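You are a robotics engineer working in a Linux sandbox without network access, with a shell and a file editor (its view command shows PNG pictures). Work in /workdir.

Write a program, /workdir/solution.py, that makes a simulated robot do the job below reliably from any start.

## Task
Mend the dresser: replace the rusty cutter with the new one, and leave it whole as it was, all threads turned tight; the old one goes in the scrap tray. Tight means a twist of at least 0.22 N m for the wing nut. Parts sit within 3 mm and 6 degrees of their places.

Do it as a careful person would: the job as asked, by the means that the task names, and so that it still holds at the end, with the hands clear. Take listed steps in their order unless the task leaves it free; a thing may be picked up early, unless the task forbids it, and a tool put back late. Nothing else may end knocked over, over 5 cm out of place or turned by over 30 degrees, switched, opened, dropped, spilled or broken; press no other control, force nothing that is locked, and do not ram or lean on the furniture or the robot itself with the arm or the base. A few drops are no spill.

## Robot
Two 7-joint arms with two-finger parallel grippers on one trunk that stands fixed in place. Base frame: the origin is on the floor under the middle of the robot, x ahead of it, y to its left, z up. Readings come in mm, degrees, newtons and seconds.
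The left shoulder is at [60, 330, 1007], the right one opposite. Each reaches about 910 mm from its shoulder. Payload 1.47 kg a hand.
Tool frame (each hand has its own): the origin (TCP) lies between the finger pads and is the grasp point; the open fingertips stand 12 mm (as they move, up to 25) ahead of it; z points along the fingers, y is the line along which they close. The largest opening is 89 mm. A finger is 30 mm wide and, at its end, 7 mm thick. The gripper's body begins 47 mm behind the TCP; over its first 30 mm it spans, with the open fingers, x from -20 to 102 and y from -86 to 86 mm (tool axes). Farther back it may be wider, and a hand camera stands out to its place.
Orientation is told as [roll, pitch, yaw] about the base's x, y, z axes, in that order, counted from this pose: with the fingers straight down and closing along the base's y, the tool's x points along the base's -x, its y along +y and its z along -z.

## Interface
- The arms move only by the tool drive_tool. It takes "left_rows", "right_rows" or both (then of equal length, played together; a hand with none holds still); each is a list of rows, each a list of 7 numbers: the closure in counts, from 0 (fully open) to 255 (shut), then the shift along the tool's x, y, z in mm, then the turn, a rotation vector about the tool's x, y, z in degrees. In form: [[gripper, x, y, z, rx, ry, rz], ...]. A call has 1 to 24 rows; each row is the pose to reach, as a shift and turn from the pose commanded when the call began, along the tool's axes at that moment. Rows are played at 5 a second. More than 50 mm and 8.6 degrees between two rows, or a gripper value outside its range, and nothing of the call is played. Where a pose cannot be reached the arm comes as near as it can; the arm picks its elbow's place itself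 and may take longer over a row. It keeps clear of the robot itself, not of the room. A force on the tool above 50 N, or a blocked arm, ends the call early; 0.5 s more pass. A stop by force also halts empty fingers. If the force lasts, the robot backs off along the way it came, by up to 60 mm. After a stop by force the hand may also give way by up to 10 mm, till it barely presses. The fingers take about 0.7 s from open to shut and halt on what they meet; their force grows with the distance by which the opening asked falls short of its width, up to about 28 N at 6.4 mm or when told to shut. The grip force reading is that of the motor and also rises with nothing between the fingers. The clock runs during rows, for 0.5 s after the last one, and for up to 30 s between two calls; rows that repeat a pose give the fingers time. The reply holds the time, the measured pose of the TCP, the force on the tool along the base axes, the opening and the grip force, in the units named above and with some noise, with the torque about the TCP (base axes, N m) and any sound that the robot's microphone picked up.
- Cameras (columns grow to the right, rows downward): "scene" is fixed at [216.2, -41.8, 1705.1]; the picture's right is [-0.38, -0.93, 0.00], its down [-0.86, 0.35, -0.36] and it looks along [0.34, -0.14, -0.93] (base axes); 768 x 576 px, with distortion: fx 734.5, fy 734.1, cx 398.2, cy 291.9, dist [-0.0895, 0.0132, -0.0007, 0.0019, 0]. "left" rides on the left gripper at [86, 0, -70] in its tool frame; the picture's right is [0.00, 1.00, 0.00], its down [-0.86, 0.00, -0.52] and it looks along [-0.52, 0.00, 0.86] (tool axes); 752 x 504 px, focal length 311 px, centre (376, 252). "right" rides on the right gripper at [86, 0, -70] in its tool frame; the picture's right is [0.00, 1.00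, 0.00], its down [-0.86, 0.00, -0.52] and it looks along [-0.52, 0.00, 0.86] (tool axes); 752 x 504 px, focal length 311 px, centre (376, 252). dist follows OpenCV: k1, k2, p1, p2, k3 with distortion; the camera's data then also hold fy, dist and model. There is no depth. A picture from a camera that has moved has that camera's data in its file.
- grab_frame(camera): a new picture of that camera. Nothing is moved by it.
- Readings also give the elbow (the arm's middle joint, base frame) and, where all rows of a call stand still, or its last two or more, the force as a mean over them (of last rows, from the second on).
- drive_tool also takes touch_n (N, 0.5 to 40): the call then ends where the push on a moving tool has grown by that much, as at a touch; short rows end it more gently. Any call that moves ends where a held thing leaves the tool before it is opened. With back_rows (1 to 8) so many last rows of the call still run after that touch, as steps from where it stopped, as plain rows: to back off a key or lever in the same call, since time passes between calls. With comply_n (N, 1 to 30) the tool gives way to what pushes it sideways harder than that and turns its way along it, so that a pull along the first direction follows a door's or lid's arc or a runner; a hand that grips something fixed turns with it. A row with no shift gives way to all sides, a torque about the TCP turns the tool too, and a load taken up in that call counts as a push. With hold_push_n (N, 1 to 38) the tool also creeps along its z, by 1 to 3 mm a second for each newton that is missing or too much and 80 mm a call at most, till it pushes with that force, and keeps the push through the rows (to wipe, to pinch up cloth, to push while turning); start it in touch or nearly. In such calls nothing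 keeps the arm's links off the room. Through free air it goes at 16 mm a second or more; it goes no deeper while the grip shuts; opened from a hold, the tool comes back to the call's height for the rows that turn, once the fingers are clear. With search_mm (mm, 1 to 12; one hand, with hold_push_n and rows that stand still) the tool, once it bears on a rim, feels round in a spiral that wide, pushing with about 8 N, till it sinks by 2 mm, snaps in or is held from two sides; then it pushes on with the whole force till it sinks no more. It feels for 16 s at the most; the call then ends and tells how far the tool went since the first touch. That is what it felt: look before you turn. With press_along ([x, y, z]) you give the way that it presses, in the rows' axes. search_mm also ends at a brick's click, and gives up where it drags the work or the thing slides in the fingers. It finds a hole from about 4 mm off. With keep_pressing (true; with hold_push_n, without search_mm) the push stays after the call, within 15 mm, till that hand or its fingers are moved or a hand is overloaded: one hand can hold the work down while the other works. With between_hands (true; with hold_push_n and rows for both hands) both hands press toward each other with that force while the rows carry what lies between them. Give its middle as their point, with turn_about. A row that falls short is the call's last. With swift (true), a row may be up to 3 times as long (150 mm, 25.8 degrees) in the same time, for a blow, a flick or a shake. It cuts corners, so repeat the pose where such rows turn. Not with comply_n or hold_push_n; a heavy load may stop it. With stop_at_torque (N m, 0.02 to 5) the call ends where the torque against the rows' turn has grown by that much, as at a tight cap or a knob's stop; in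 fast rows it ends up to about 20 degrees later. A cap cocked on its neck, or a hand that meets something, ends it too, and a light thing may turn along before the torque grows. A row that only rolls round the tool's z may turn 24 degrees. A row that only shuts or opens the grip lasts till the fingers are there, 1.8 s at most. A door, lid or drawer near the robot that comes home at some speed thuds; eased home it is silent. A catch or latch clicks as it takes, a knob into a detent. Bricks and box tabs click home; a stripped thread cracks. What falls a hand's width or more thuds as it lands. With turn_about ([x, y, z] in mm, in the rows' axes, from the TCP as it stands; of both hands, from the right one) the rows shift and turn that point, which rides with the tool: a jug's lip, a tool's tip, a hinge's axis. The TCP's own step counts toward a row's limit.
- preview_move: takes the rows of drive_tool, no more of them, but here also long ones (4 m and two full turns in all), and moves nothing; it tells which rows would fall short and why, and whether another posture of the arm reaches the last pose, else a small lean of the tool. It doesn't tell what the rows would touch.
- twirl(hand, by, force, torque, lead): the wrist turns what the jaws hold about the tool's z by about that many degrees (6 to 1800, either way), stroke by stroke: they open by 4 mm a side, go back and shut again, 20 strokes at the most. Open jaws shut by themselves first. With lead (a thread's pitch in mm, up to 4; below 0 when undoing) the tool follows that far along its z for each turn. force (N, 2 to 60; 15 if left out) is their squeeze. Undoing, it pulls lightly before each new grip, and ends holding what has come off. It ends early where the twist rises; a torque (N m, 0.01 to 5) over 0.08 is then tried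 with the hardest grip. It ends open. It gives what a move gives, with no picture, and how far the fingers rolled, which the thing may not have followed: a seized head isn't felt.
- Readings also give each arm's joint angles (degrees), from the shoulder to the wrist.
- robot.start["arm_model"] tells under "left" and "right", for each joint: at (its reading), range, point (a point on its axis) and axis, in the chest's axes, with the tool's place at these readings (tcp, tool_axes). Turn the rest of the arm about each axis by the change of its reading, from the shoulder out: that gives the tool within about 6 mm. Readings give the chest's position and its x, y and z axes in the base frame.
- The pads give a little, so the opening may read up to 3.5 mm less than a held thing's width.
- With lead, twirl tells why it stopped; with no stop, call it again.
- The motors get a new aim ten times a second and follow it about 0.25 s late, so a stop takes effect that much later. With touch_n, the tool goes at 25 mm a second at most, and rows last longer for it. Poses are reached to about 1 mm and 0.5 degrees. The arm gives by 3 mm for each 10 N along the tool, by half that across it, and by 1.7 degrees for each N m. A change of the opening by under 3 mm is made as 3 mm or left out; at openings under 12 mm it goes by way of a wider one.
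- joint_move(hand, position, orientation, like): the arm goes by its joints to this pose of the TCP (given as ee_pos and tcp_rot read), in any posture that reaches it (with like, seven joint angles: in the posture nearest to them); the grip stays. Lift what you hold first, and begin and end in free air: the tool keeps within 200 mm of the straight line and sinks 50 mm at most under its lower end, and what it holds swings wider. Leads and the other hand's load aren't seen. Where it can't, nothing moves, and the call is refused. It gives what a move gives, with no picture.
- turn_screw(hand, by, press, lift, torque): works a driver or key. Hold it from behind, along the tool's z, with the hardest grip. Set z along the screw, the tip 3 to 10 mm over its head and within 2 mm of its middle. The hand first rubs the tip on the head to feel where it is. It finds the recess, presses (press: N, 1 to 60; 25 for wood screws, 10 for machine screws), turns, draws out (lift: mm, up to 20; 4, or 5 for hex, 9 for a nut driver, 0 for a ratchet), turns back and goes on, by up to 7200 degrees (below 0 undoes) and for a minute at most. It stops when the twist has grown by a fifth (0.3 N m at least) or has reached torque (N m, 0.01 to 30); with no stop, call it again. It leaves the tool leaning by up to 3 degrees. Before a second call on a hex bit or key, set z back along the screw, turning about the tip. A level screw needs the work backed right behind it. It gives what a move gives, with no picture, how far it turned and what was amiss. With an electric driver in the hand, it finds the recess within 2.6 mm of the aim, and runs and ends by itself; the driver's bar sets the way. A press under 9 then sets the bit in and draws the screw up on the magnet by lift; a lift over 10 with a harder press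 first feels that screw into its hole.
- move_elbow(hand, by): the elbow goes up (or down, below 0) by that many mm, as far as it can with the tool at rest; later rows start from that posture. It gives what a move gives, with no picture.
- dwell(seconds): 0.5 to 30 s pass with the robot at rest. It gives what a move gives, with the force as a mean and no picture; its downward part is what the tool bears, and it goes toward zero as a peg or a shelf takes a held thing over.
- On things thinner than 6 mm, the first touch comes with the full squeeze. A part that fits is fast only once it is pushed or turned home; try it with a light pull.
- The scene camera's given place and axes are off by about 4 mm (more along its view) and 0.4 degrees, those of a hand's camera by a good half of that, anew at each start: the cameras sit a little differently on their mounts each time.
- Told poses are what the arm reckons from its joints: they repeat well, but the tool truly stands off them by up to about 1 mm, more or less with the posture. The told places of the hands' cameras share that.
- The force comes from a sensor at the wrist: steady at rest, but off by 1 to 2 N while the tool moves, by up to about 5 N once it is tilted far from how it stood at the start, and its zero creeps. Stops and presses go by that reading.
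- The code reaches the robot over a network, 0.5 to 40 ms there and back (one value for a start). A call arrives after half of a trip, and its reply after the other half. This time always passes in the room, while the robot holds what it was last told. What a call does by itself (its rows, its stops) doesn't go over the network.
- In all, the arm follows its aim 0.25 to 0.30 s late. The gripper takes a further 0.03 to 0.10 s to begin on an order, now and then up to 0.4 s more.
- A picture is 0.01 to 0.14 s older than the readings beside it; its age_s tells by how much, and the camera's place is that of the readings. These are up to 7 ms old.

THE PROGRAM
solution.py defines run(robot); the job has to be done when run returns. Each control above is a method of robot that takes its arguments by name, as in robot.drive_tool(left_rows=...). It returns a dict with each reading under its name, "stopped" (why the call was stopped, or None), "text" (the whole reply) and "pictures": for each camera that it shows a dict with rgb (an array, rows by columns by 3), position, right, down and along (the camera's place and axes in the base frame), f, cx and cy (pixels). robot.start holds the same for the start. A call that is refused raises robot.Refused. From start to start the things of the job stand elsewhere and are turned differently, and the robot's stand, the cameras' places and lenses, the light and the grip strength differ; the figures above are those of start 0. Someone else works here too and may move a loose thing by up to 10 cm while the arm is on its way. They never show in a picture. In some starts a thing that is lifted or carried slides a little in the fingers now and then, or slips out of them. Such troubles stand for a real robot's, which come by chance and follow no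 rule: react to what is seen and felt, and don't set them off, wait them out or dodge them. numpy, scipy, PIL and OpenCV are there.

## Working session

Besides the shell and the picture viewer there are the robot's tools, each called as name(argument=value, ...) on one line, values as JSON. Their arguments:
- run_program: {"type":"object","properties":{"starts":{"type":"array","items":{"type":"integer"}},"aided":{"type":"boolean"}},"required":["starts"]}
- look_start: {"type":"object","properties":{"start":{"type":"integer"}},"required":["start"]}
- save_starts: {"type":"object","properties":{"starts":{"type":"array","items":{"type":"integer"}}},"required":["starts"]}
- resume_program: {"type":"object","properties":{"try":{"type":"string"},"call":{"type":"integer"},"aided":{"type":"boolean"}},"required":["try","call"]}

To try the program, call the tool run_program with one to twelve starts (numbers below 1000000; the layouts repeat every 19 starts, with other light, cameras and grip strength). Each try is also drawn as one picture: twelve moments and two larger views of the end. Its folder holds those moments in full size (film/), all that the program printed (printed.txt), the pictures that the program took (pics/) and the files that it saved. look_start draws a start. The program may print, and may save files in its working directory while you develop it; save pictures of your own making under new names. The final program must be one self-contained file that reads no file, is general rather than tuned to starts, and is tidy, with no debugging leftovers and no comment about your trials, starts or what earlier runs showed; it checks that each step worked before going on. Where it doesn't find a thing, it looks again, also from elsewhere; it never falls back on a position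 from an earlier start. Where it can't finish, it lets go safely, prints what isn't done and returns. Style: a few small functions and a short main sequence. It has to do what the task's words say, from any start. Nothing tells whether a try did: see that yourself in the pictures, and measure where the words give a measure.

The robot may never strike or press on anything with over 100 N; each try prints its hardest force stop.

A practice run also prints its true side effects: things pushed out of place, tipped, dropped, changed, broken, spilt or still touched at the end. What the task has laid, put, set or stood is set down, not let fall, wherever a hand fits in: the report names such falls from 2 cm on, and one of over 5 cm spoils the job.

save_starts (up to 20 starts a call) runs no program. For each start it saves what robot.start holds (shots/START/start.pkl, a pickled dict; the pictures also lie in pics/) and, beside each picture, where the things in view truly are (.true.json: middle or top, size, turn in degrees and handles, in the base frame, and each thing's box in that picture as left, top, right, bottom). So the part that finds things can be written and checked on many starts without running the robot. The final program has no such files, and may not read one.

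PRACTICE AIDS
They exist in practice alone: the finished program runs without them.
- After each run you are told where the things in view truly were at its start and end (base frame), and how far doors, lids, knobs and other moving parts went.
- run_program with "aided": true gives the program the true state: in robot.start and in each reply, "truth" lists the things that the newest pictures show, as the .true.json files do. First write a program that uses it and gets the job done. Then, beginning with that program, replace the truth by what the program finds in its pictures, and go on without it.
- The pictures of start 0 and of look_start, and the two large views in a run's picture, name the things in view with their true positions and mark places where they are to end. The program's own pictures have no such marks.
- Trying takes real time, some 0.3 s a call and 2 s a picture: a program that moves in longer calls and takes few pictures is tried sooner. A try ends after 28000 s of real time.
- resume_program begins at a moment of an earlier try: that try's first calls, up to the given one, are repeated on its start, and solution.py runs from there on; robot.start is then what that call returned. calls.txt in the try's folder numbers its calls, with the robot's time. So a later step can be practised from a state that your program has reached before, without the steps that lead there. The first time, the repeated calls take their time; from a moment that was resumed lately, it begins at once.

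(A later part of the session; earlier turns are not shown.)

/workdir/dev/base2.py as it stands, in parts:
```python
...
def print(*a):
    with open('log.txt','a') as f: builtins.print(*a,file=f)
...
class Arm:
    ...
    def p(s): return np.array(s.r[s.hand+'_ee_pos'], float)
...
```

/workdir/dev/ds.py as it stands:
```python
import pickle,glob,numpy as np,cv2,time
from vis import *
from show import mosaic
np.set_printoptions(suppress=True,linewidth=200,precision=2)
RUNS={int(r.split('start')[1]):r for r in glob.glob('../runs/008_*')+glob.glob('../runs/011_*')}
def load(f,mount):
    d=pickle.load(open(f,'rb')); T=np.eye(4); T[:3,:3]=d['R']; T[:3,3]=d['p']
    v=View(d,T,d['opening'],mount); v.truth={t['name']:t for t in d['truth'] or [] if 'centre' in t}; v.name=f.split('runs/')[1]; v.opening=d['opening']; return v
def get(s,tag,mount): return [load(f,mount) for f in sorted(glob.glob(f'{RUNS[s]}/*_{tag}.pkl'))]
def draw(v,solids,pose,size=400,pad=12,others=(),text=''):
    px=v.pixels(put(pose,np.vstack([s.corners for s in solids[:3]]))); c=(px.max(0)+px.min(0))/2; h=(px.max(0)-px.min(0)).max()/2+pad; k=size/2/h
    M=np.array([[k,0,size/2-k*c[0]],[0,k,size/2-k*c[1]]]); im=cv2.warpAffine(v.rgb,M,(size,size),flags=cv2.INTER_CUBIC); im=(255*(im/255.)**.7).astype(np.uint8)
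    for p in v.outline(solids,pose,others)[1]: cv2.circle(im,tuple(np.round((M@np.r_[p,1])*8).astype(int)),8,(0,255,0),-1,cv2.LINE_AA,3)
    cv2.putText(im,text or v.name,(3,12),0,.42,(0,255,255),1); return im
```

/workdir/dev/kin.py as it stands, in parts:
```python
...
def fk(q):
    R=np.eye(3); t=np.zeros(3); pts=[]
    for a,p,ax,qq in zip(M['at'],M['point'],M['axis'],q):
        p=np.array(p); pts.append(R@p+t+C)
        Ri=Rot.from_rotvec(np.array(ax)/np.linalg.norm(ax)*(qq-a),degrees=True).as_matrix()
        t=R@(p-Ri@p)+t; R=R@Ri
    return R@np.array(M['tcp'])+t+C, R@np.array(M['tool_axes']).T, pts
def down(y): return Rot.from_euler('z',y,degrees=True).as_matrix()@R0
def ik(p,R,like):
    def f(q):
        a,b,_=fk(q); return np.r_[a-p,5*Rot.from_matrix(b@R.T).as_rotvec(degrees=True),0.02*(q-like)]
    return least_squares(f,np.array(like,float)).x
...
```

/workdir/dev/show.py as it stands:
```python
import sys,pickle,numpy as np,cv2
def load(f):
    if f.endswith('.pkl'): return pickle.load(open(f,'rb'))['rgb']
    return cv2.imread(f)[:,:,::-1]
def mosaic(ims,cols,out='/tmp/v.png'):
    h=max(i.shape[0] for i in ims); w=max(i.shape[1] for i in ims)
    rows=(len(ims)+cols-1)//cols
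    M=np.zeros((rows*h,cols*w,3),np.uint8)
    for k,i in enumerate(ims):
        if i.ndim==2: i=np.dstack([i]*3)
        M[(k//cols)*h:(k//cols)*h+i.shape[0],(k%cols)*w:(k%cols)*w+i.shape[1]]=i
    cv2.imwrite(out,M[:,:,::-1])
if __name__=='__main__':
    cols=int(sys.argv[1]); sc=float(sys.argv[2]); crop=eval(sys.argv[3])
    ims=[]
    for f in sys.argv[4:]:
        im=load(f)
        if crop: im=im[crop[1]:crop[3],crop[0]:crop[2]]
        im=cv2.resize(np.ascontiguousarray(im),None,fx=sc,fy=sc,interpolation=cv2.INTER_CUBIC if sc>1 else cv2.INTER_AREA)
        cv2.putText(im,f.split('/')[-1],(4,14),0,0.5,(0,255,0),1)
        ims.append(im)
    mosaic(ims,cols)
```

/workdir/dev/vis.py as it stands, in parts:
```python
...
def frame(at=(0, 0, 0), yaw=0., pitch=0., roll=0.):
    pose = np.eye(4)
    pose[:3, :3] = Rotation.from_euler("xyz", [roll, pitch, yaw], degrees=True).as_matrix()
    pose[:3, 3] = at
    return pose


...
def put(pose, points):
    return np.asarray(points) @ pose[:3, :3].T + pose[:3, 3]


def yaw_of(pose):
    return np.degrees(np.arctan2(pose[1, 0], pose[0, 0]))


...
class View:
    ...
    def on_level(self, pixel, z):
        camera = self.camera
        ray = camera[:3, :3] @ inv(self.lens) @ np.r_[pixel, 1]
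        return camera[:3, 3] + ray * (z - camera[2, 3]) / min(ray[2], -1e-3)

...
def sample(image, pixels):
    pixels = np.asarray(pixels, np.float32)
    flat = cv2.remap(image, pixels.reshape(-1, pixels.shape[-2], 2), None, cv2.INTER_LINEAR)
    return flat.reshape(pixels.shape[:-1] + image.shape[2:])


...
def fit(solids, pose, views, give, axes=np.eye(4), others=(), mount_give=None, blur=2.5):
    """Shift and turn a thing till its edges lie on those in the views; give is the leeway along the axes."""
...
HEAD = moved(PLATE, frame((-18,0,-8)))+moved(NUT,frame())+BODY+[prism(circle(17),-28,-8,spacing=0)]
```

```bash
cd /workdir/runs; cat 012_start11/log.txt 012_start12/log.txt; cat 012_start8/log.txt | head -11; cd ../dev; python3 show.py 3 0.7 None ../runs/012_start{3,8,12,13}/0[1-3]*.pkl
```

```text
[8.1, -388.0, 1294.1] [37.2, -24.7, -15.9, 117.8, -6.5, 86.1, -156.8]
a dt 6.7 [ 0.  -0.3  0.7] [-0.2, -0.2, 20.1] el [20.1, -195.1, 1268.8] [-56.5, -33.3, 52.3, 112.3, 25.7, 89.4, 150.6] None
b dt 2.2 [-0.1 -0.2  0.5] [0.0, -0.1, 89.9] el [101.0, -240.8, 1288.2] [-83.4, -19.4, 74.2, 99.7, 18.8, 86.0, 78.6] None
c dt 3.9 [-0.2  0.1  0.3] [-0.1, -0.3, -89.9] el [119.1, -158.8, 1242.9] [-92.1, -35.3, 95.1, 80.0, 35.0, 95.3, -82.3] None
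d dt 1.3 [-0.2 -0.4  0.2] [-0.1, 0.0, -89.9] el [123.9, -163.1, 1245.1] [-94.1, -34.6, 96.6, 101.7, 35.4, 76.8, -95.5] None
e dt 1.3 [-0.3 -0.1 -0.1] [0.1, 0.0, -89.8] el [193.3, -155.2, 1208.0] [-114.5, -42.8, 112.8, 98.2, 42.3, 68.5, -103.2] None
f dt 4.1 [-0.2 -0.2 -0.1] [0.1, 0.1, 90.0] el [197.8, -94.1, 1125.1] [-109.2, -66.1, 91.1, 95.5, 66.1, 86.8, 66.3] None
g dt 2.1 [-0.5 -0.1  0.1] [-0.1, 0.1, 19.8] el [200.2, -87.0, 1106.1] [-109.2, -70.6, 87.3, 95.2, 70.4, 90.8, 135.2] None
h dt 1.6 [-0.3 -0.4  0.2] [0.0, -0.2, 19.9] el [90.1, -195.2, 1270.9] [-80.9, -28.7, 74.3, 136.7, 33.7, 56.6, 131.4] None
i dt 6.1 [-0.1  0.   0.3] [0.1, 0.2, -60.2] el [87.0, -213.9, 1280.0] [-78.3, -24.6, 72.5, 136.9, 29.4, 54.8, -145.2] None
j dt 3.6 [ 0.1  0.3 -0.1] [0.2, 0.0, 179.9] el [36.0, -78.0, 1163.9] [-72.6, -57.9, 87.9, 114.6, 59.4, 78.9, -4.7] None
time: 40.5
left_ee_pos: [330.4, 379.8, 1120.4]
left_tcp_rot: [0.0, 0.1, 0.0]
left_wrist_force: [0.4, -0.1, -0.3]
left_moment: [0.01, 0.05, 0.0]
left_opening: 88.8
left_finger_force: 0.1
left_joint angles: [24.4, -41.9, -20.8, 124.0, -13.8, 96.0, -172.8]
left_elbow: [-77.1, 413.1, 1258.0]
right_ee_pos: [460.1, -47.7, 889.9]
right_tcp_rot: [0.2, 0.0, 179.9]
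right_wrist_force: [0.2, -0.1, -0.1]
right_moment: [0.01, 0.04, 0.0]
right_opening: 88.8
right_finger_force: 0.0
right_joint angles: [-72.6, -57.9, 87.9, 114.6, 59.4, 78.9, -4.7]
right_elbow: [36.0, -78.0, 1163.9]
chest position: [0.0, 0.1, 1007.0]
chest axes: [[1.0, 0.0, 0.0], [0.0, 1.0, 0.0], [0.0, 0.0, 1.0]]
[-7.0, -167.1, 1246.8] [-55.0, -42.7, 46.6, 116.0, 29.6, 95.5, 166.0]
a dt 1.0 [0.5 0.2 0. ] [0.3, 0.0, 20.3] el [22.1, -197.2, 1270.1] [-56.5, -32.9, 52.4, 112.2, 25.8, 89.6, 150.5] None
b dt 2.2 [ 0.2 -0.3  0.7] [0.1, -0.1, 90.1] el [100.9, -241.2, 1288.2] [-83.9, -19.3, 74.7, 99.5, 18.7, 86.1, 78.5] None
c dt 3.8 [ 0.2 -0.3  0.4] [-0.3, 0.0, -90.0] el [119.2, -158.9, 1242.8] [-92.4, -35.4, 95.1, 80.0, 35.4, 95.5, -82.4] None
d dt 1.6 [-0.1 -0.3 -0.4] [0.1, 0.0, -89.9] el [25.0, -176.8, 1259.9] [-59.7, -35.0, 64.7, 125.8, 32.8, 73.6, -100.1] None
e dt 1.4 [-0.1 -0.3  0.6] [-0.1, 0.0, -90.0] el [111.1, -171.2, 1253.0] [-89.5, -32.4, 92.3, 124.2, 38.0, 60.6, -107.8] None
f dt 4.2 [ 0.1 -0.5  0.3] [-0.1, -0.1, 89.8] el [111.1, -161.1, 1246.0] [-89.4, -34.9, 91.5, 124.1, 40.6, 61.8, 70.6] None
g dt 2.1 [ 0.2 -0.1 -0.1] [-0.1, 0.0, 20.0] el [111.0, -154.2, 1242.1] [-89.4, -36.6, 91.0, 123.9, 42.0, 62.8, 139.6] None
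h dt 1.7 [-0.3  0.5 -0.4] [0.0, 0.0, 20.0] el [21.0, -177.1, 1259.2] [-61.6, -38.2, 47.7, 153.8, 32.5, 58.6, 120.9] None
i dt 6.1 [-0.3  0.1 -0.1] [0.2, 0.2, -60.2] el [14.0, -195.0, 1269.1] [-56.5, -35.2, 42.9, 154.1, 28.3, 56.7, -155.7] None
j dt 3.6 [-0.3  0.2  0.2] [-0.2, 0.0, 179.9] el [-66.1, -99.9, 1148.1] [-50.3, -64.3, 73.3, 137.0, 60.8, 82.0, -8.8] None
time: 37.1
left_ee_pos: [330.1, 379.8, 1120.6]
left_tcp_rot: [0.0, 0.0, 0.0]
left_wrist_force: [0.0, -0.2, -0.1]
left_moment: [0.04, -0.01, 0.0]
left_opening: 88.8
left_finger_force: 0.1
left_joint angles: [36.6, -45.7, -26.9, 123.6, -19.0, 98.3, -165.8]
left_elbow: [-68.0, 454.0, 1244.9]
right_ee_pos: [359.7, -97.8, 890.2]
right_tcp_rot: [-0.2, 0.0, 179.9]
right_wrist_force: [-0.1, 0.0, 0.0]
right_moment: [0.0, -0.01, 0.0]
right_opening: 88.8
right_finger_force: 0.2
right_joint angles: [-50.3, -64.3, 73.3, 137.0, 60.8, 82.0, -8.8]
right_elbow: [-66.1, -99.9, 1148.1]
chest position: [0.1, 0.1, 1006.9]
chest axes: [[1.0, 0.0, 0.0], [0.0, 1.0, 0.0], [0.0, 0.0, 1.0]]
[-12.0, -178.8, 1253.2] [-51.7, -40.7, 45.4, 116.4, 27.6, 94.1, 168.0]
a dt 1.2 [ 0.  -0.3  0. ] [0.0, 0.3, 19.9] el [25.0, -180.0, 1262.0] [-60.9, -36.0, 54.3, 111.6, 28.4, 91.5, 148.2] None
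b dt 2.1 [0.4 0.1 0.3] [0.1, 0.1, 90.1] el [101.2, -241.0, 1288.0] [-83.8, -19.4, 74.7, 99.5, 18.6, 86.1, 78.6] None
c dt 4.0 [0.1 0.2 0.1] [0.2, -0.1, -90.1] el [116.8, -158.9, 1244.2] [-91.7, -35.3, 94.7, 80.5, 35.2, 94.9, -82.2] None
d dt 1.5 [ 0.2 -0.3 -0.4] [0.0, -0.1, -90.1] el [229.8, -158.1, 1181.0] [-123.1, -49.6, 113.8, 67.0, 44.1, 88.3, -90.4] None
e dt 1.9 [-0.2 -0.3 -0.5] [0.1, -0.2, -90.1] el [296.9, -153.0, 1039.1] [-133.7, -87.2, 69.8, 57.1, 98.6, 108.2, -99.9] None
f dt 4.3 [ 0.1  0.  -0.3] [0.0, 0.1, 89.9] el [296.8, -153.8, 1045.8] [-133.5, -85.4, 73.2, 56.6, 95.4, 106.6, 80.1] None
g dt 2.2 [-0.2  0.4 -0.1] [0.0, 0.1, 19.9] el [294.0, -153.0, 1057.0] [-132.8, -82.2, 79.1, 56.3, 89.4, 103.5, 150.1] None
h dt 1.8 [-0.4  0.1  0. ] [0.1, -0.1, 20.2] el [191.9, -85.0, 1110.9] [-107.5, -70.5, 82.5, 111.2, 69.3, 89.7, 119.7] None
i dt 5.9 [0.1 0.1 0.3] [-0.1, 0.0, -60.1] el [165.9, -189.9, 1247.0] [-110.4, -32.4, 105.3, 114.7, 36.0, 61.3, -141.6] None
j dt 3.5 [-0.2 -0.2  0. ] [0.2, -0.1, -179.9] el [143.0, -79.9, 1145.9] [-97.1, -59.5, 101.9, 86.2, 58.2, 81.8, 2.3] None
```

View /tmp/v.png

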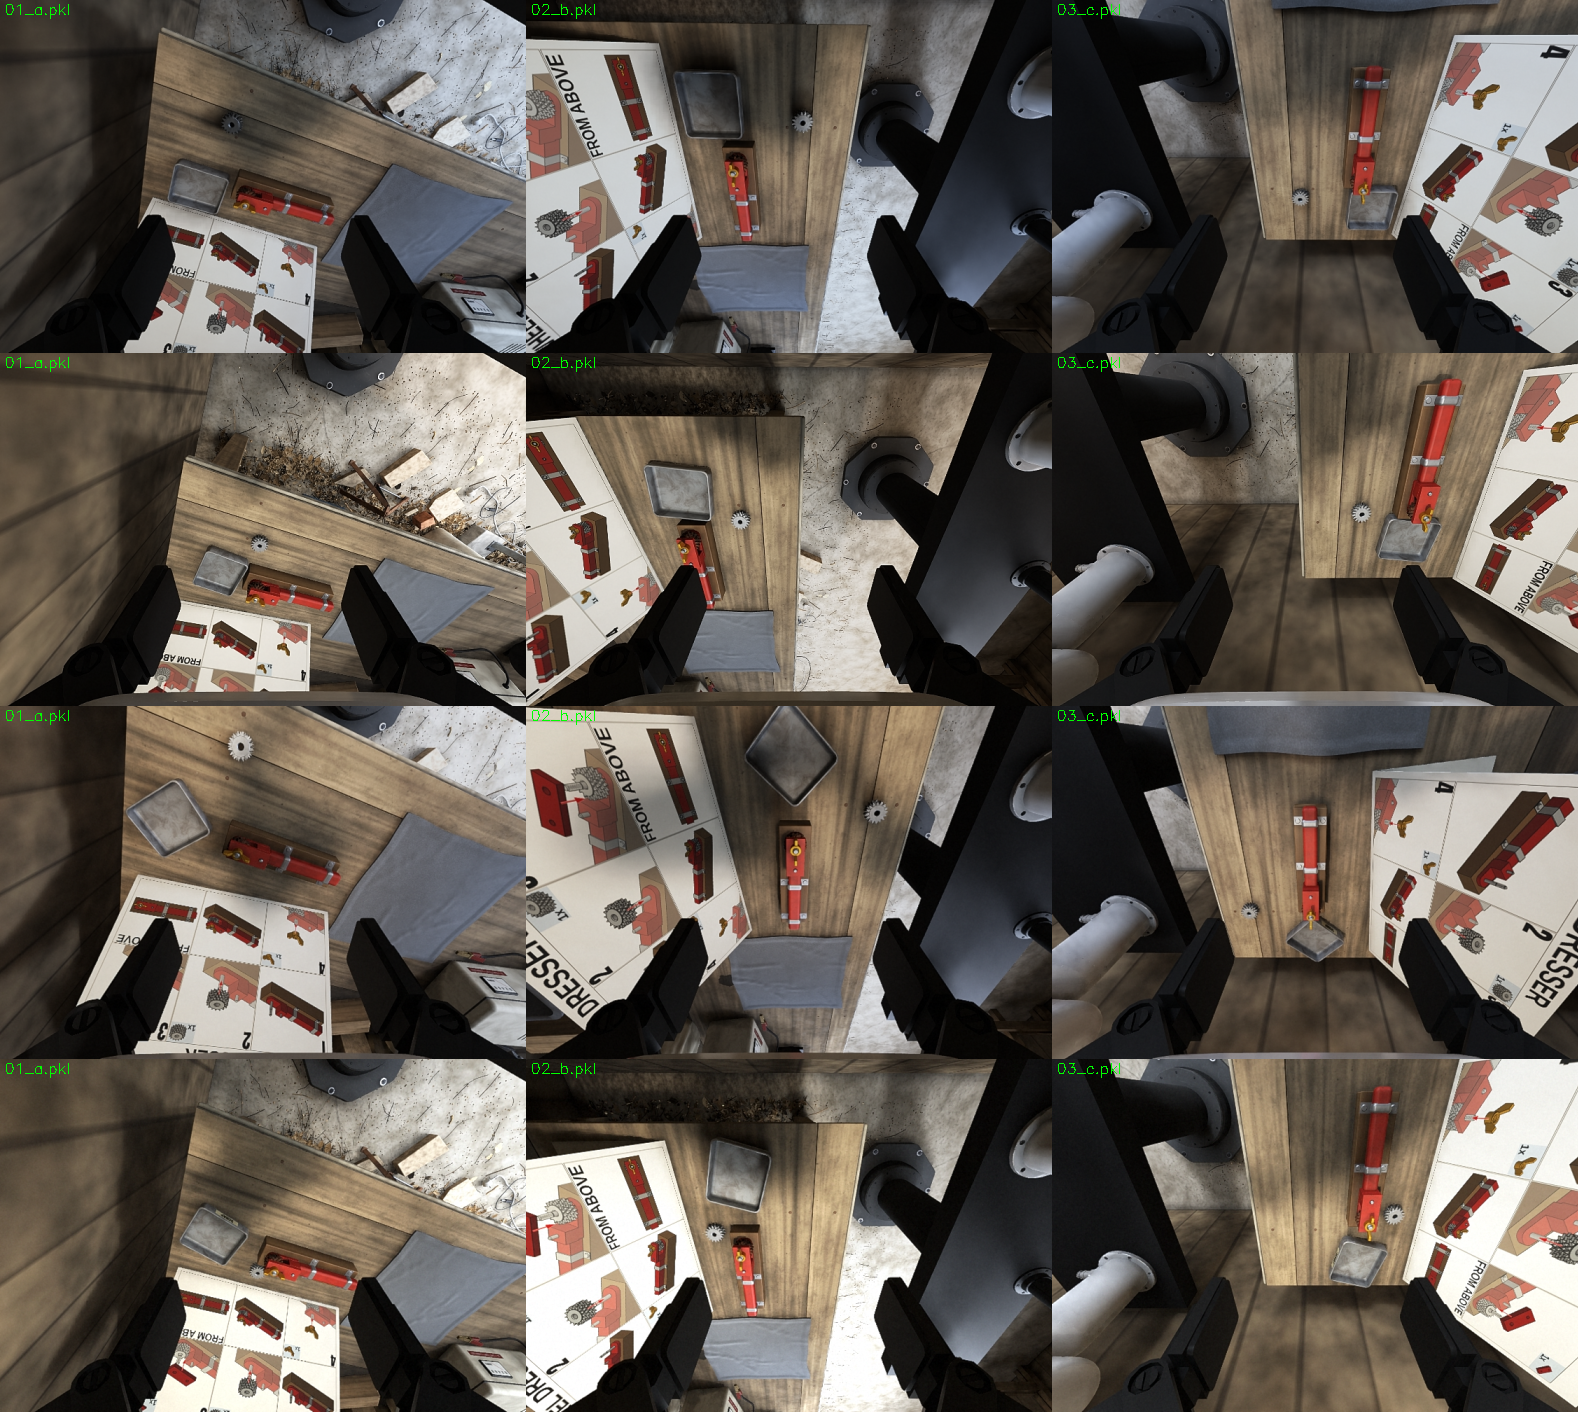

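```bash
cd /workdir/dev; cat > t5.py <<'E'
from kin import *
def ik2(p,yaw):
    R=down(yaw)
    def f(q):
        a,b,pts=fk(q); return np.r_[a-p,5*Rot.from_matrix(b@R.T).as_rotvec(degrees=True),0.5*(q[1]+33)]
    r=least_squares(f,np.array([-80,-33,80,110,35,70,160-yaw],float)); return r.x,r.cost
X=[];Q=[]
for x in (340,450,560,670,780):
  for y in (-400,-250,-100,30):
    for z in (790,890,1080):
        if x>740 and (z>1000 or y>-100): continue
        q,c=ik2(np.array([x,y,z]),180); 
        if c<1: X.append([1,np.hypot(x-60,y+330),np.degrees(np.arctan2(y+330,x-60)),z-890]); Q.append(q)
        if z==890: print((x,y,z),np.round(q),np.round(fk(q)[2][3]),round(c,1))
X=np.array(X);Q=np.array(Q)
for cols in ([0,1],[0,1,2],[0,1,2,3]):
    W=np.linalg.lstsq(X[:,cols],Q,rcond=None)[0]; print(np.round(W,3),np.abs(X[:,cols]@W-Q).max(0).round())
E
python3 t5.py
```

```text
(340, -400, 890) [  7. -33. -21. 158. -14.  54.  -2.] [ -55. -364. 1279.] 0.0
(340, -250, 890) [ -8. -33.  25. 158.  16.  54.   3.] [ -55. -291. 1279.] 0.0
(340, -100, 890) [-27. -33.  64. 144.  35.  58.  12.] [ -43. -224. 1265.] 0.0
(340, 30, 890) [-47. -33.  92. 125.  39.  61.  24.] [ -11. -176. 1252.] 0.0
(450, -400, 890) [-90. -33.  75. 137.  38.  59. -39.] [ 110. -182. 1260.] 0.0
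(450, -250, 890) [-69. -33.  75. 136.  38.  59. -18.] [  53. -173. 1260.] 0.0
(450, -100, 890) [-68. -33.  91. 125.  39.  61.   2.] [  48. -162. 1252.] 0.0
(450, 30, 890) [-81. -33. 114. 108.  34.  62.  19.] [  79. -147. 1241.] 0.0
(560, -400, 890) [-123.  -33.  106.  114.   37.   62.  -34.] [ 195. -213. 1245.] 0.0
(560, -250, 890) [-106.  -33.  106.  114.   36.   62.  -16.] [ 156. -179. 1245.] 0.0
(560, -100, 890) [-106.  -33.  121.  103.   32.   62.    4.] [ 154. -167. 1238.] 0.0
(560, 30, 890) [-133.  -33.  165.   85.    9.   63.   31.] [ 208. -191. 1225.] 0.0
(670, -400, 890) [-173.  -33.  162.   86.   11.   63.  -13.] [ 262. -320. 1226.] 0.0
(670, -250, 890) [-160.  -33.  164.   86.   10.   63.    2.] [ 255. -275. 1225.] 0.0
(670, -100, 890) [-159.  -40.  180.   72.   -0.   67.   21.] [ 274. -249. 1197.] 6.6
(670, 30, 890) [-149.  -57.  180.   43.   -0.   79.   31.] [ 297. -190. 1120.] 85.5
(780, -400, 890) [-186.  -63.  180.   33.   -0.   82.   -6.] [ 343. -358. 1094.] 165.7
(780, -250, 890) [-174.  -63.  180.   33.   -0.   82.    6.] [ 343. -299. 1093.] 174.0
(780, -100, 890) [-162.  -67.  180.   27.    0.   82.   18.] [ 337. -242. 1073.] 673.5
[[ 87.443 -32.969 -75.744 235.837  58.83   31.278 -40.705]
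 [ -0.38   -0.      0.378  -0.262  -0.062   0.073   0.078]] [55.  0. 55. 22. 55. 29. 36.]
[[ 81.058 -32.967 -75.734 235.681  57.943  31.22  -46.694]
 [ -0.403  -0.      0.378  -0.262  -0.065   0.073   0.058]
 [  0.95   -0.     -0.001   0.023   0.132   0.009   0.892]] [56.  0. 55. 23. 52. 29. 40.]
[[ 88.835 -32.973 -90.517 223.065  52.401  49.402 -43.743]
 [ -0.424  -0.      0.418  -0.228  -0.05    0.023   0.05 ]
 [  0.948  -0.      0.003   0.027   0.134   0.003   0.891]
 [  0.067  -0.     -0.127  -0.109  -0.048   0.156   0.025]] [54.  0. 52. 11. 50.  2. 40.]
```

```bash
cd /workdir/dev; cat > t5.py <<'E'
from kin import *
def swivel(q):
    _,_,pts=fk(q); s,e,w=pts[1],pts[3],pts[5]; a=(w-s)/np.linalg.norm(w-s); up=np.array([0,0,1.]); up-=a*(a@up); up/=np.linalg.norm(up); return np.degrees(np.arctan2((e-s)@np.cross(up,a),(e-s)@up))
print(swivel([-89.4,-34.9,91.5,124.1,40.6,61.8,70.6]),swivel([-56.5,-33.3,52.3,112.3,25.7,89.4,150.6]),swivel([-133.7,-87.2,69.8,57.1,98.6,108.2,-99.9]))
def ik2(p,yaw,sw=38):
    R=down(yaw)
    def f(q):
        a,b,pts=fk(q); return np.r_[a-p,5*Rot.from_matrix(b@R.T).as_rotvec(degrees=True),0.5*(swivel(q)-sw)]
    r=least_squares(f,np.array([-80,-33,80,110,35,70,160-yaw],float)); return r.x,r.cost
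X=[];Q=[];P=[]
for x in (340,450,560,670,740):
  for y in (-400,-250,-100,30):
    for z in (790,890,1080):
        if x>700 and (z>1000 or y>-100): continue
        q,c=ik2(np.array([x,y,z]),180); 
        if c<1: X.append([1,np.hypot(x-60,y+330)-500,np.degrees(np.arctan2(y+330,x-60)),z-890]); Q.append(q); P.append((x,y,z))
        if z==890: print((x,y,z),np.round(q),np.round(fk(q)[2][3]),round(c,1))
X=np.array(X);Q=np.array(Q)
for cols in ([0,1],[0,1,2],[0,1,2,3]):
    W=np.linalg.lstsq(X[:,cols],Q,rcond=None)[0]; print(np.round(W,3),np.abs(X[:,cols]@W-Q).max(0).round())
    sw=[swivel(ik(np.array(p),down(yaw),x[cols]@W+[0,0,0,0,0,0,180-yaw])) for p,x in zip(P,X) for yaw in(30,300)]; print(np.round(np.percentile(sw,[0,10,50,90,100])))
E
python3 t5.py
```

```text
37.03037584834749 38.296777731294874 106.57194578834196
(340, -400, 890) [-64. -45.  49. 156.  37.  63. -44.] [  15. -147. 1238.] 0.0
(340, -250, 890) [-35. -45.  49. 156.  37.  63. -14.] [ -68. -193. 1238.] 0.0
(340, -100, 890) [-32. -38.  67. 143.  40.  61.   8.] [ -54. -203. 1251.] 0.0
(340, 30, 890) [-47. -36.  91. 124.  41.  62.  22.] [ -19. -168. 1244.] 0.0
(450, -400, 890) [-91. -36.  76. 136.  41.  61. -42.] [ 115. -168. 1251.] 0.0
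(450, -250, 890) [-70. -36.  76. 136.  41.  61. -20.] [  53. -159. 1251.] 0.0
(450, -100, 890) [-68. -36.  90. 125.  41.  62.   0.] [  44. -152. 1245.] 0.0
(450, 30, 890) [-77. -39. 108. 107.  41.  65.  15.] [  66. -128. 1226.] 0.0
(560, -400, 890) [-121.  -37.  102.  113.   41.   64.  -36.] [ 200. -197. 1234.] 0.0
(560, -250, 890) [-105.  -37.  103.  113.   41.   64.  -19.] [ 156. -162. 1233.] 0.0
(560, -100, 890) [-101.  -40.  112.  102.   40.   67.   -2.] [ 145. -139. 1219.] 0.0
(560, 30, 890) [-106.  -46.  124.   83.   39.   71.   14.] [ 164. -119. 1189.] 0.0
(670, -400, 890) [-147.  -46.  123.   84.   39.   71.  -29.] [ 278. -243. 1190.] 0.0
(670, -250, 890) [-134.  -46.  124.   84.   39.   71.  -14.] [ 251. -193. 1189.] 0.0
(670, -100, 890) [-129.  -51.  129.   70.   38.   75.    2.] [ 249. -163. 1165.] 0.0
(670, 30, 890) [-138.  -66.  139.   33.   37.   88.   21.] [ 295. -165. 1088.] 0.0
(740, -400, 890) [-164.  -57.  134.   55.   38.   80.  -21.] [ 327. -294. 1134.] 0.0
(740, -250, 890) [-152.  -58.  134.   54.   38.   80.   -8.] [ 313. -238. 1133.] 0.0
(740, -100, 890) [-154.  -71.  140.   23.   38.   91.   12.] [ 335. -232. 1067.] 11.8
[[-96.58  -43.361  99.485 103.635  39.746  70.464  -9.958]
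 [ -0.259  -0.053   0.216  -0.245  -0.001   0.031   0.056]] [45. 19. 25. 26. 19. 28. 42.]
[15. 33. 40. 48. 61.]
[[-112.233  -44.593   99.197  103.091   39.556   70.763  -25.44 ]
 [  -0.269   -0.054    0.216   -0.245   -0.001    0.031    0.046]
 [   0.985    0.078    0.018    0.034    0.012   -0.019    0.974]] [13. 19. 25. 25. 19. 27. 11.]
[26. 35. 41. 45. 48.]
[[-112.604  -45.117  100.376  104.418   40.568   68.961  -25.996]
 [  -0.265   -0.047    0.202   -0.261   -0.013    0.053    0.053]
 [   0.981    0.072    0.031    0.048    0.023   -0.038    0.968]
 [   0.027    0.038   -0.085   -0.095   -0.073    0.129    0.04 ]] [16. 18. 19. 21.  9. 11.  8.]
[32. 34. 40. 43. 46.]
```

```bash
cd /workdir/dev; cat > t6.py <<'E'
from kin import *
def like(p,yaw):
    r=np.hypot(p[0]-60,p[1]+330)-500; b=np.degrees(np.arctan2(p[1]+330,p[0]-60))
    return np.array([b-112-.27*r,-45-.05*r,99+.22*r,103-.245*r,40,71,155+b+.05*r-yaw])
rng=np.random.default_rng(0); out=[]
for k in range(150):
    S=np.array([rng.choice([510,560,610,660,710]),rng.choice([-148,-198,-248]),890.])
    a=S+[rng.uniform(-200,60),rng.uniform(-170,170),0]; b=S if k%2 else S+[rng.uniform(-200,60),rng.uniform(-170,170),0]
    ya,yb=rng.uniform(30,300,2); qa,qb=ik(a,down(ya),like(a,ya)),ik(b,down(yb),like(b,yb))
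    F=[fk(qa+(qb-qa)*f) for f in np.linspace(0,1,11)]; P=np.array([f[0] for f in F]); d=(b-a)/np.linalg.norm(b-a)
    out.append([np.linalg.norm(b-a),P[:,2].min()-890,P[:,2].max()-890,np.abs(np.cross(P-a,d)[:,2]).max(),max(np.degrees(np.arccos(-f[1][2,2])) for f in F),abs(qa[6]-like(a,ya)[6]),min(f[2][3][1] for f in F)])
print(np.percentile(out,[0,10,50,90,100],axis=0).round(1))
E
python3 t6.py
```

```text
[[   3.1  -38.9   -0.     0.     nan    0.  -283.9]
 [  49.5   -0.8    0.     0.8    nan    1.6 -216.6]
 [ 138.2    0.     0.5    4.3    nan    4.7 -161.6]
 [ 223.6    0.     5.6   15.9    nan    6.1 -140. ]
 [ 354.6    0.    11.5   56.     nan   13.  -119.4]]/workdir/dev/t6.py:11: RuntimeWarning: invalid value encountered in arccos
  out.append([np.linalg.norm(b-a),P[:,2].min()-890,P[:,2].max()-890,np.abs(np.cross(P-a,d)[:,2]).max(),max(np.degrees(np.arccos(-f[1][2,2])) for f in F),abs(qa[6]-like(a,ya)[6]),min(f[2][3][1] for f in F)])
```

```bash
cd /workdir/dev; cat > vis2.py <<'E'
from vis import *
from scipy import ndimage

def ramp(value, zero, one):
    return np.clip((value - zero) / (one - zero), 0, 1).astype(np.float32)


def colour(view, name, wood=(.15, -.2)):
    """How much each pixel looks like the named colour, 0 to 1; wood is the tint of the bench."""
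    u, v = np.moveaxis(view.tint - np.float32(wood), 2, 0)
    lit = ramp(view.light, 8, 20)
    return lit * {"red": ramp(u, .3, .5) * ramp(v, -.45, -.3),
                  "gold": ramp(v, -.25, -.45) * ramp(u, .6, .45),
                  "rust": ramp(u + .6 * v, .06, .16) * ramp(u, .75, .55) * ramp(v, -.45, -.3),
                  "grey": ramp(v - u, .08, .22),
                  "wood": ramp(v - u, .2, .14) * ramp(u + .6 * v, .12, .08) * ramp(v, -.4, -.3)}[name]


def peaks(image, size, count):
    smooth = cv2.GaussianBlur(image, (0, 0), size / 2)
    rows, columns = np.nonzero((smooth >= ndimage.maximum_filter(smooth, int(size))) & (smooth > .05 * smooth.max() + 1e-4))
    return np.c_[columns, rows][np.argsort(-smooth[rows, columns])[:count]]


def guess_dresser(views):
    """The place of the stud at which a gold nut sits on the end of a long red body in all views."""
    body = [(x, y, 0) for x in (-48, -32, -26, 12) for y in (-10, 10)] + [(x, y, -13) for x in range(-195, -55, 10) for y in (-7, 7)]
    beside = [(x, y, -13) for x in range(-190, 10, 25) for y in (-36, 36)] + [(-220, 0, -13), (40, 0, 0)]
    nut = [(0, -6.5, 10), (0, 6.5, 10), (16, 0, 18), (-16, 0, 18)]
    weights = np.r_[np.full(len(body), 1 / len(body)), np.full(len(beside), -1 / len(beside))]
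    turns = np.arange(0, 360, 3)
    points = np.array([put(frame(yaw=turn), body + beside + nut) for turn in turns])
    masks = [(colour(view, "red"), colour(view, "gold")) for view in views]
    best = (0, None)
    for view, (_, gold) in zip(views, masks):
        for pixel in peaks(gold, 24, 12):
            places = np.array([view.on_level(pixel, z) - [0, 0, 9] for z in np.arange(650, view.tool[2, 3] - 60, 6)])
            score = 0
            for other, (red, gold) in zip(views, masks):
                pixels = other.pixels(places[:, None, None] + points)
                score = score + sample(red, pixels[:, :, :-4]) @ weights + .4 * sample(gold, pixels[:, :, -4:]).mean(2)
            i, j = np.unravel_index(score.argmax(), score.shape)
            best = max(best, (score[i, j] / len(views), frame(places[i], turns[j])), key=lambda b: b[0])
    return best
E
cat >> ds.py <<'E'
RUN2={int(r.split('start')[1]):r for r in glob.glob('../runs/012_*')}
def get2(s,m): return [load(f,m) for f in sorted(glob.glob(f'{RUN2[s]}/*.pkl'))]
def truth(V):
    T={}
    for v in V: T.update(v.truth)
    return T
E
sed -i 's/^from vis import \*/from vis2 import */' ds.py
cat > t7.py <<'E'
from ds import *
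G=[2.5,2.5,3.5,.25,.25,.25]; cal={}
for s in sorted(RUN2):
    m=np.zeros(6); V=get2(s,m); T=truth(V); S=np.r_[np.array(T['side plate']['centre'][:2])-[0,18],832]
    for idx in ([0,1,2],[1,2],[0,2]):
        t=time.time(); W=[V[i] for i in idx]; q,P=guess_dresser(W)
        Q,q2=fit(HEAD,P,W,[10,10,10,0,0,5],blur=4)
        print(s,idx,round(q,2),P[:3,3]-S,round(yaw_of(P)),'->',Q[:3,3]-S,round(yaw_of(Q),1),round(q2,2),round(time.time()-t,1))
    Q,q2=fit(HEAD,Q,V[4:],[10,10,10,0,0,5],blur=8)
    for k in range(2): Q,q2=fit(HEAD,Q,V,[10,10,10,0,0,5],mount_give=G)
    print('     ',Q[:3,3]-S,round(yaw_of(Q),1),round(q2,2),m)
    Q[2,3]=832
    Q,q2=fit(HEAD,Q,V,[10,10,0,0,0,5],mount_give=G,blur=5)
    Q,q2=fit(HEAD,Q,V,[10,10,0,0,0,5],mount_give=G)
    print('     ',Q[:3,3]-S,round(yaw_of(Q),1),round(q2,2),m); cal[s]=(m,Q)
pickle.dump(cal,open('cal2.pkl','wb'))
E
python3 t7.py
```

```text
3 [0, 1, 2] 0.91 [ 4.57 -6.24  1.  ] -87 -> [ 4.17 -3.54 -0.04] -88.1 0.3 1.6
3 [1, 2] 0.94 [  5.98 -22.34 -35.  ] -90 -> [  6.61 -22.07 -37.04] -90.9 0.28 0.8
3 [0, 2] 1.09 [-3.74  2.75  1.  ] -90 -> [-2.56  0.37  0.15] -90.6 0.33 0.7
      [-0.41 -0.27  4.68] -90.8 0.51 [-0.17  1.61 -0.31 -0.06  0.58  0.47]
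      [0.91 0.96 0.  ] -90.0 0.65 [ 1.19  0.64  3.06  0.12  0.51 -0.12]
8 [0, 1, 2] 1.04 [  1.1   -5.35 -11.  ] -87 -> [-0.9  -3.76 -8.55] -90.7 0.3 2.5
8 [1, 2] 1.07 [-2.39 -2.1  -5.  ] -87 -> [-3.17 -1.47 -4.11] -89.7 0.39 1.1
8 [0, 2] 1.12 [  1.1   -5.35 -11.  ] -87 -> [-2.52 -2.35 -5.52] -90.1 0.46 1.0
      [-1.66  0.3  -3.08] -89.8 0.64 [ 0.81  0.17 -0.21  0.13  0.24 -0.06]
      [-1.66  0.32  0.  ] -89.8 0.64 [ 0.82  1.77 -2.85  0.13  0.24 -0.07]
9 [0, 1, 2] 0.98 [0.44 1.8  1.  ] -90 -> [-1.28  2.    2.38] -91.1 0.39 1.7
9 [1, 2] 1.0 [  5.95 -11.69 -11.  ] -87 -> [  6.24 -13.37 -13.11] -89.6 0.36 0.8
9 [0, 2] 1.06 [  7.58 -22.06 -23.  ] -90 -> [  7.14 -18.22 -17.89] -89.6 0.28 0.8
      [  8.69 -17.76 -22.29] -88.1 0.16 [-0.62  1.71  2.25  0.5   0.22 -0.15]
      [  7.94 -17.14   0.  ] -86.7 0.11 [ 1.5   0.41 -1.01 -0.24  0.04 -0.07]
10 [0, 1, 2] 1.1 [-1.56 -2.82  7.  ] -90 -> [-0.39 -0.91  5.95] -90.0 0.59 1.9
10 [1, 2] 1.16 [0.12 0.74 1.  ] -90 -> [-0.24 -0.85  5.23] -89.8 0.63 0.9
10 [0, 2] 1.11 [ 0.19 -3.82  7.  ] -87 -> [ 0.35 -0.93  6.14] -89.4 0.58 0.8
      [ 0.54 -1.21  2.62] -89.7 0.66 [ 1.48  1.06 -3.12  0.45 -0.34 -0.24]
      [ 0.54 -1.23  0.  ] -89.7 0.66 [ 1.48 -0.29 -0.92  0.45 -0.34 -0.23]
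11 [0, 1, 2] 1.04 [-3.64  4.64 -5.  ] -90 -> [-4.24  3.47 -1.02] -89.9 0.42 1.8
11 [1, 2] 1.08 [ -2.01   8.19 -11.  ] -90 -> [-3.13  6.45 -8.29] -89.5 0.41 0.9
11 [0, 2] 1.06 [  4.66 -12.16 -17.  ] -87 -> [  4.31  -8.83 -13.69] -90.2 0.37 0.8
      [ 2.57 -6.49 -7.32] -90.3 0.35 [ 0.4   1.58  2.98 -0.07  0.03  0.44]
      [ 2.4  -5.92 -0.  ] -90.2 0.35 [-0.11  4.49 -1.08 -0.19  0.19  0.45]
12 [0, 1, 2] 1.19 [-0.11 -1.98 -5.  ] -90 -> [ 0.23 -0.61 -5.35] -90.5 0.59 2.1
12 [1, 2] 1.21 [ 0.97 -2.61 -5.  ] -90 -> [ 0.59 -1.4  -3.7 ] -90.5 0.61 0.9
12 [0, 2] 1.19 [  2.64  -1.78 -11.  ] -90 -> [ 0.91 -0.48 -7.08] -90.5 0.54 0.9
      [ 0.8  -0.51  0.24] -89.9 0.66 [-0.46  1.29  1.47 -0.23 -0.05  0.09]
      [ 0.8  -0.51  0.  ] -89.9 0.66 [-0.46  1.16  1.68 -0.23 -0.05  0.1 ]
13 [0, 1, 2] 1.08 [-1.84  2.21  1.  ] -90 -> [-1.66  1.1   3.43] -89.8 0.51 2.4
13 [1, 2] 1.08 [-1.84  2.21  1.  ] -90 -> [-1.57  0.68  2.89] -89.6 0.52 1.4
13 [0, 2] 1.08 [1.6  1.51 1.  ] -87 -> [0.32 1.02 3.2 ] -89.9 0.54 0.8
      [-0.7   0.67  0.87] -89.6 0.64 [-2.18 -1.13 -0.5   0.01  0.07 -0.26]
      [-0.74  0.52  0.  ] -89.6 0.64 [-2.25 -1.8   0.22 -0.02  0.08 -0.22]
14 [0, 1, 2] 1.19 [-0.43 -4.44  1.  ] -90 -> [-0.2  -1.75  2.19] -90.4 0.62 2.2
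14 [1, 2] 1.23 [-0.43 -4.44  1.  ] -90 -> [-0.06 -1.9   2.89] -90.4 0.63 1.1
14 [0, 2] 1.2 [-0.43 -4.44  1.  ] -90 -> [-0.2  -1.84  1.9 ] -90.5 0.62 0.8
      [ 0.04 -1.57  1.3 ] -90.3 0.67 [ 0.14  0.54 -1.14  0.15 -0.04  0.22]
      [ 0.04 -1.57  0.  ] -90.3 0.67 [ 0.15 -0.13 -0.03  0.15 -0.04  0.23]
15 [0, 1, 2] 1.14 [ 0.01 -1.31 -5.  ] -87 -> [-1.54  0.23 -2.2 ] -90.1 0.53 1.5
15 [1, 2] 1.17 [ 0.01 -1.31 -5.  ] -90 -> [-1.67  0.15 -2.34] -90.9 0.53 0.8
15 [0, 2] 1.1 [-1.63  0.25  1.  ] -87 -> [-0.58  0.3  -2.12] -89.7 0.55 0.7
      [-1.04  0.02 -0.65] -90.0 0.61 [-1.64 -0.25 -1.32 -0.14  0.09 -0.08]
      [-1.04  0.01  0.  ] -90.0 0.61 [-1.64  0.07 -1.9  -0.14  0.09 -0.07]
16 [0, 1, 2] 1.12 [-0.49  1.36  1.  ] -90 -> [-2.91 -1.27  4.22] -90.4 0.54 2.4
16 [1, 2] 1.14 [-0.49  1.36  1.  ] -90 -> [-2.83 -1.11  3.66] -90.3 0.55 1.2
16 [0, 2] 1.1 [ 1.4 -9.7 -5. ] -87 -> [ 0.93 -6.33 -5.01] -90.6 0.33 0.9
      [-1.07 -4.47 -4.28] -90.7 0.41 [ 0.63  1.92  3.56  0.72 -0.18  0.42]
      [-0.99 -0.86 -0.  ] -90.1 0.57 [ 0.17 -0.06 -1.5   0.33 -0.04 -0.06]
17 [0, 1, 2] 1.11 [-2.54 -2.86  1.  ] -90 -> [-2.16 -1.73  4.44] -89.8 0.55 2.1
17 [1, 2] 1.16 [-2.54 -2.86  1.  ] -90 -> [-2.17 -1.52  4.04] -89.7 0.55 1.0
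17 [0, 2] 1.12 [-2.54 -2.86  1.  ] -90 -> [-2.43 -1.73  4.44] -89.6 0.57 1.0
      [-1.3  -0.53  0.79] -89.9 0.64 [ 1.09  0.18  0.74  0.28  0.01 -0.04]
      [-1.3  -0.48  0.  ] -89.8 0.64 [ 1.09 -0.14  1.55  0.3   0.02 -0.06]
18 [0, 1, 2] 1.12 [ 2.11 -2.01 -5.  ] -90 -> [ 2.88 -0.68 -4.38] -90.2 0.56 2.2
18 [1, 2] 1.14 [ 2.11 -2.01 -5.  ] -90 -> [ 2.98 -0.47 -3.83] -90.0 0.57 1.2
18 [0, 2] 1.16 [ 2.11 -2.01 -5.  ] -90 -> [ 2.29 -0.82 -4.  ] -89.7 0.6 0.8
      [ 2.08 -0.43  4.63] -90.0 0.67 [-0.39  2.89 -0.99 -0.26  0.29  0.04]
      [ 2.08 -0.42  0.  ] -90.1 0.67 [-0.38  0.5   3.   -0.27  0.29  0.09]
```

```bash
cd /workdir/dev; cat > t8.py <<'E'
from ds import *
ims=[]
for s in (3,9,11,16):
    m=np.zeros(6); V=get2(s,m); T=truth(V); S=np.r_[np.array(T['side plate']['centre'][:2])-[0,18],832]
    for v in V[:3]:
        c=v.pixels(S+[0,30,0]).astype(int); sl=np.s_[max(c[1]-65,0):c[1]+65,max(c[0]-65,0):c[0]+65]
        a=v.rgb[sl]; b=(255*np.dstack([colour(v,'red'),colour(v,'gold'),colour(v,'grey')])[sl]).astype(np.uint8)
        ims+=[cv2.resize(x,None,fx=2,fy=2,interpolation=cv2.INTER_NEAREST) for x in (a,b)]
mosaic(ims,6)
E
python3 t8.py
```

```text
(no output)
```

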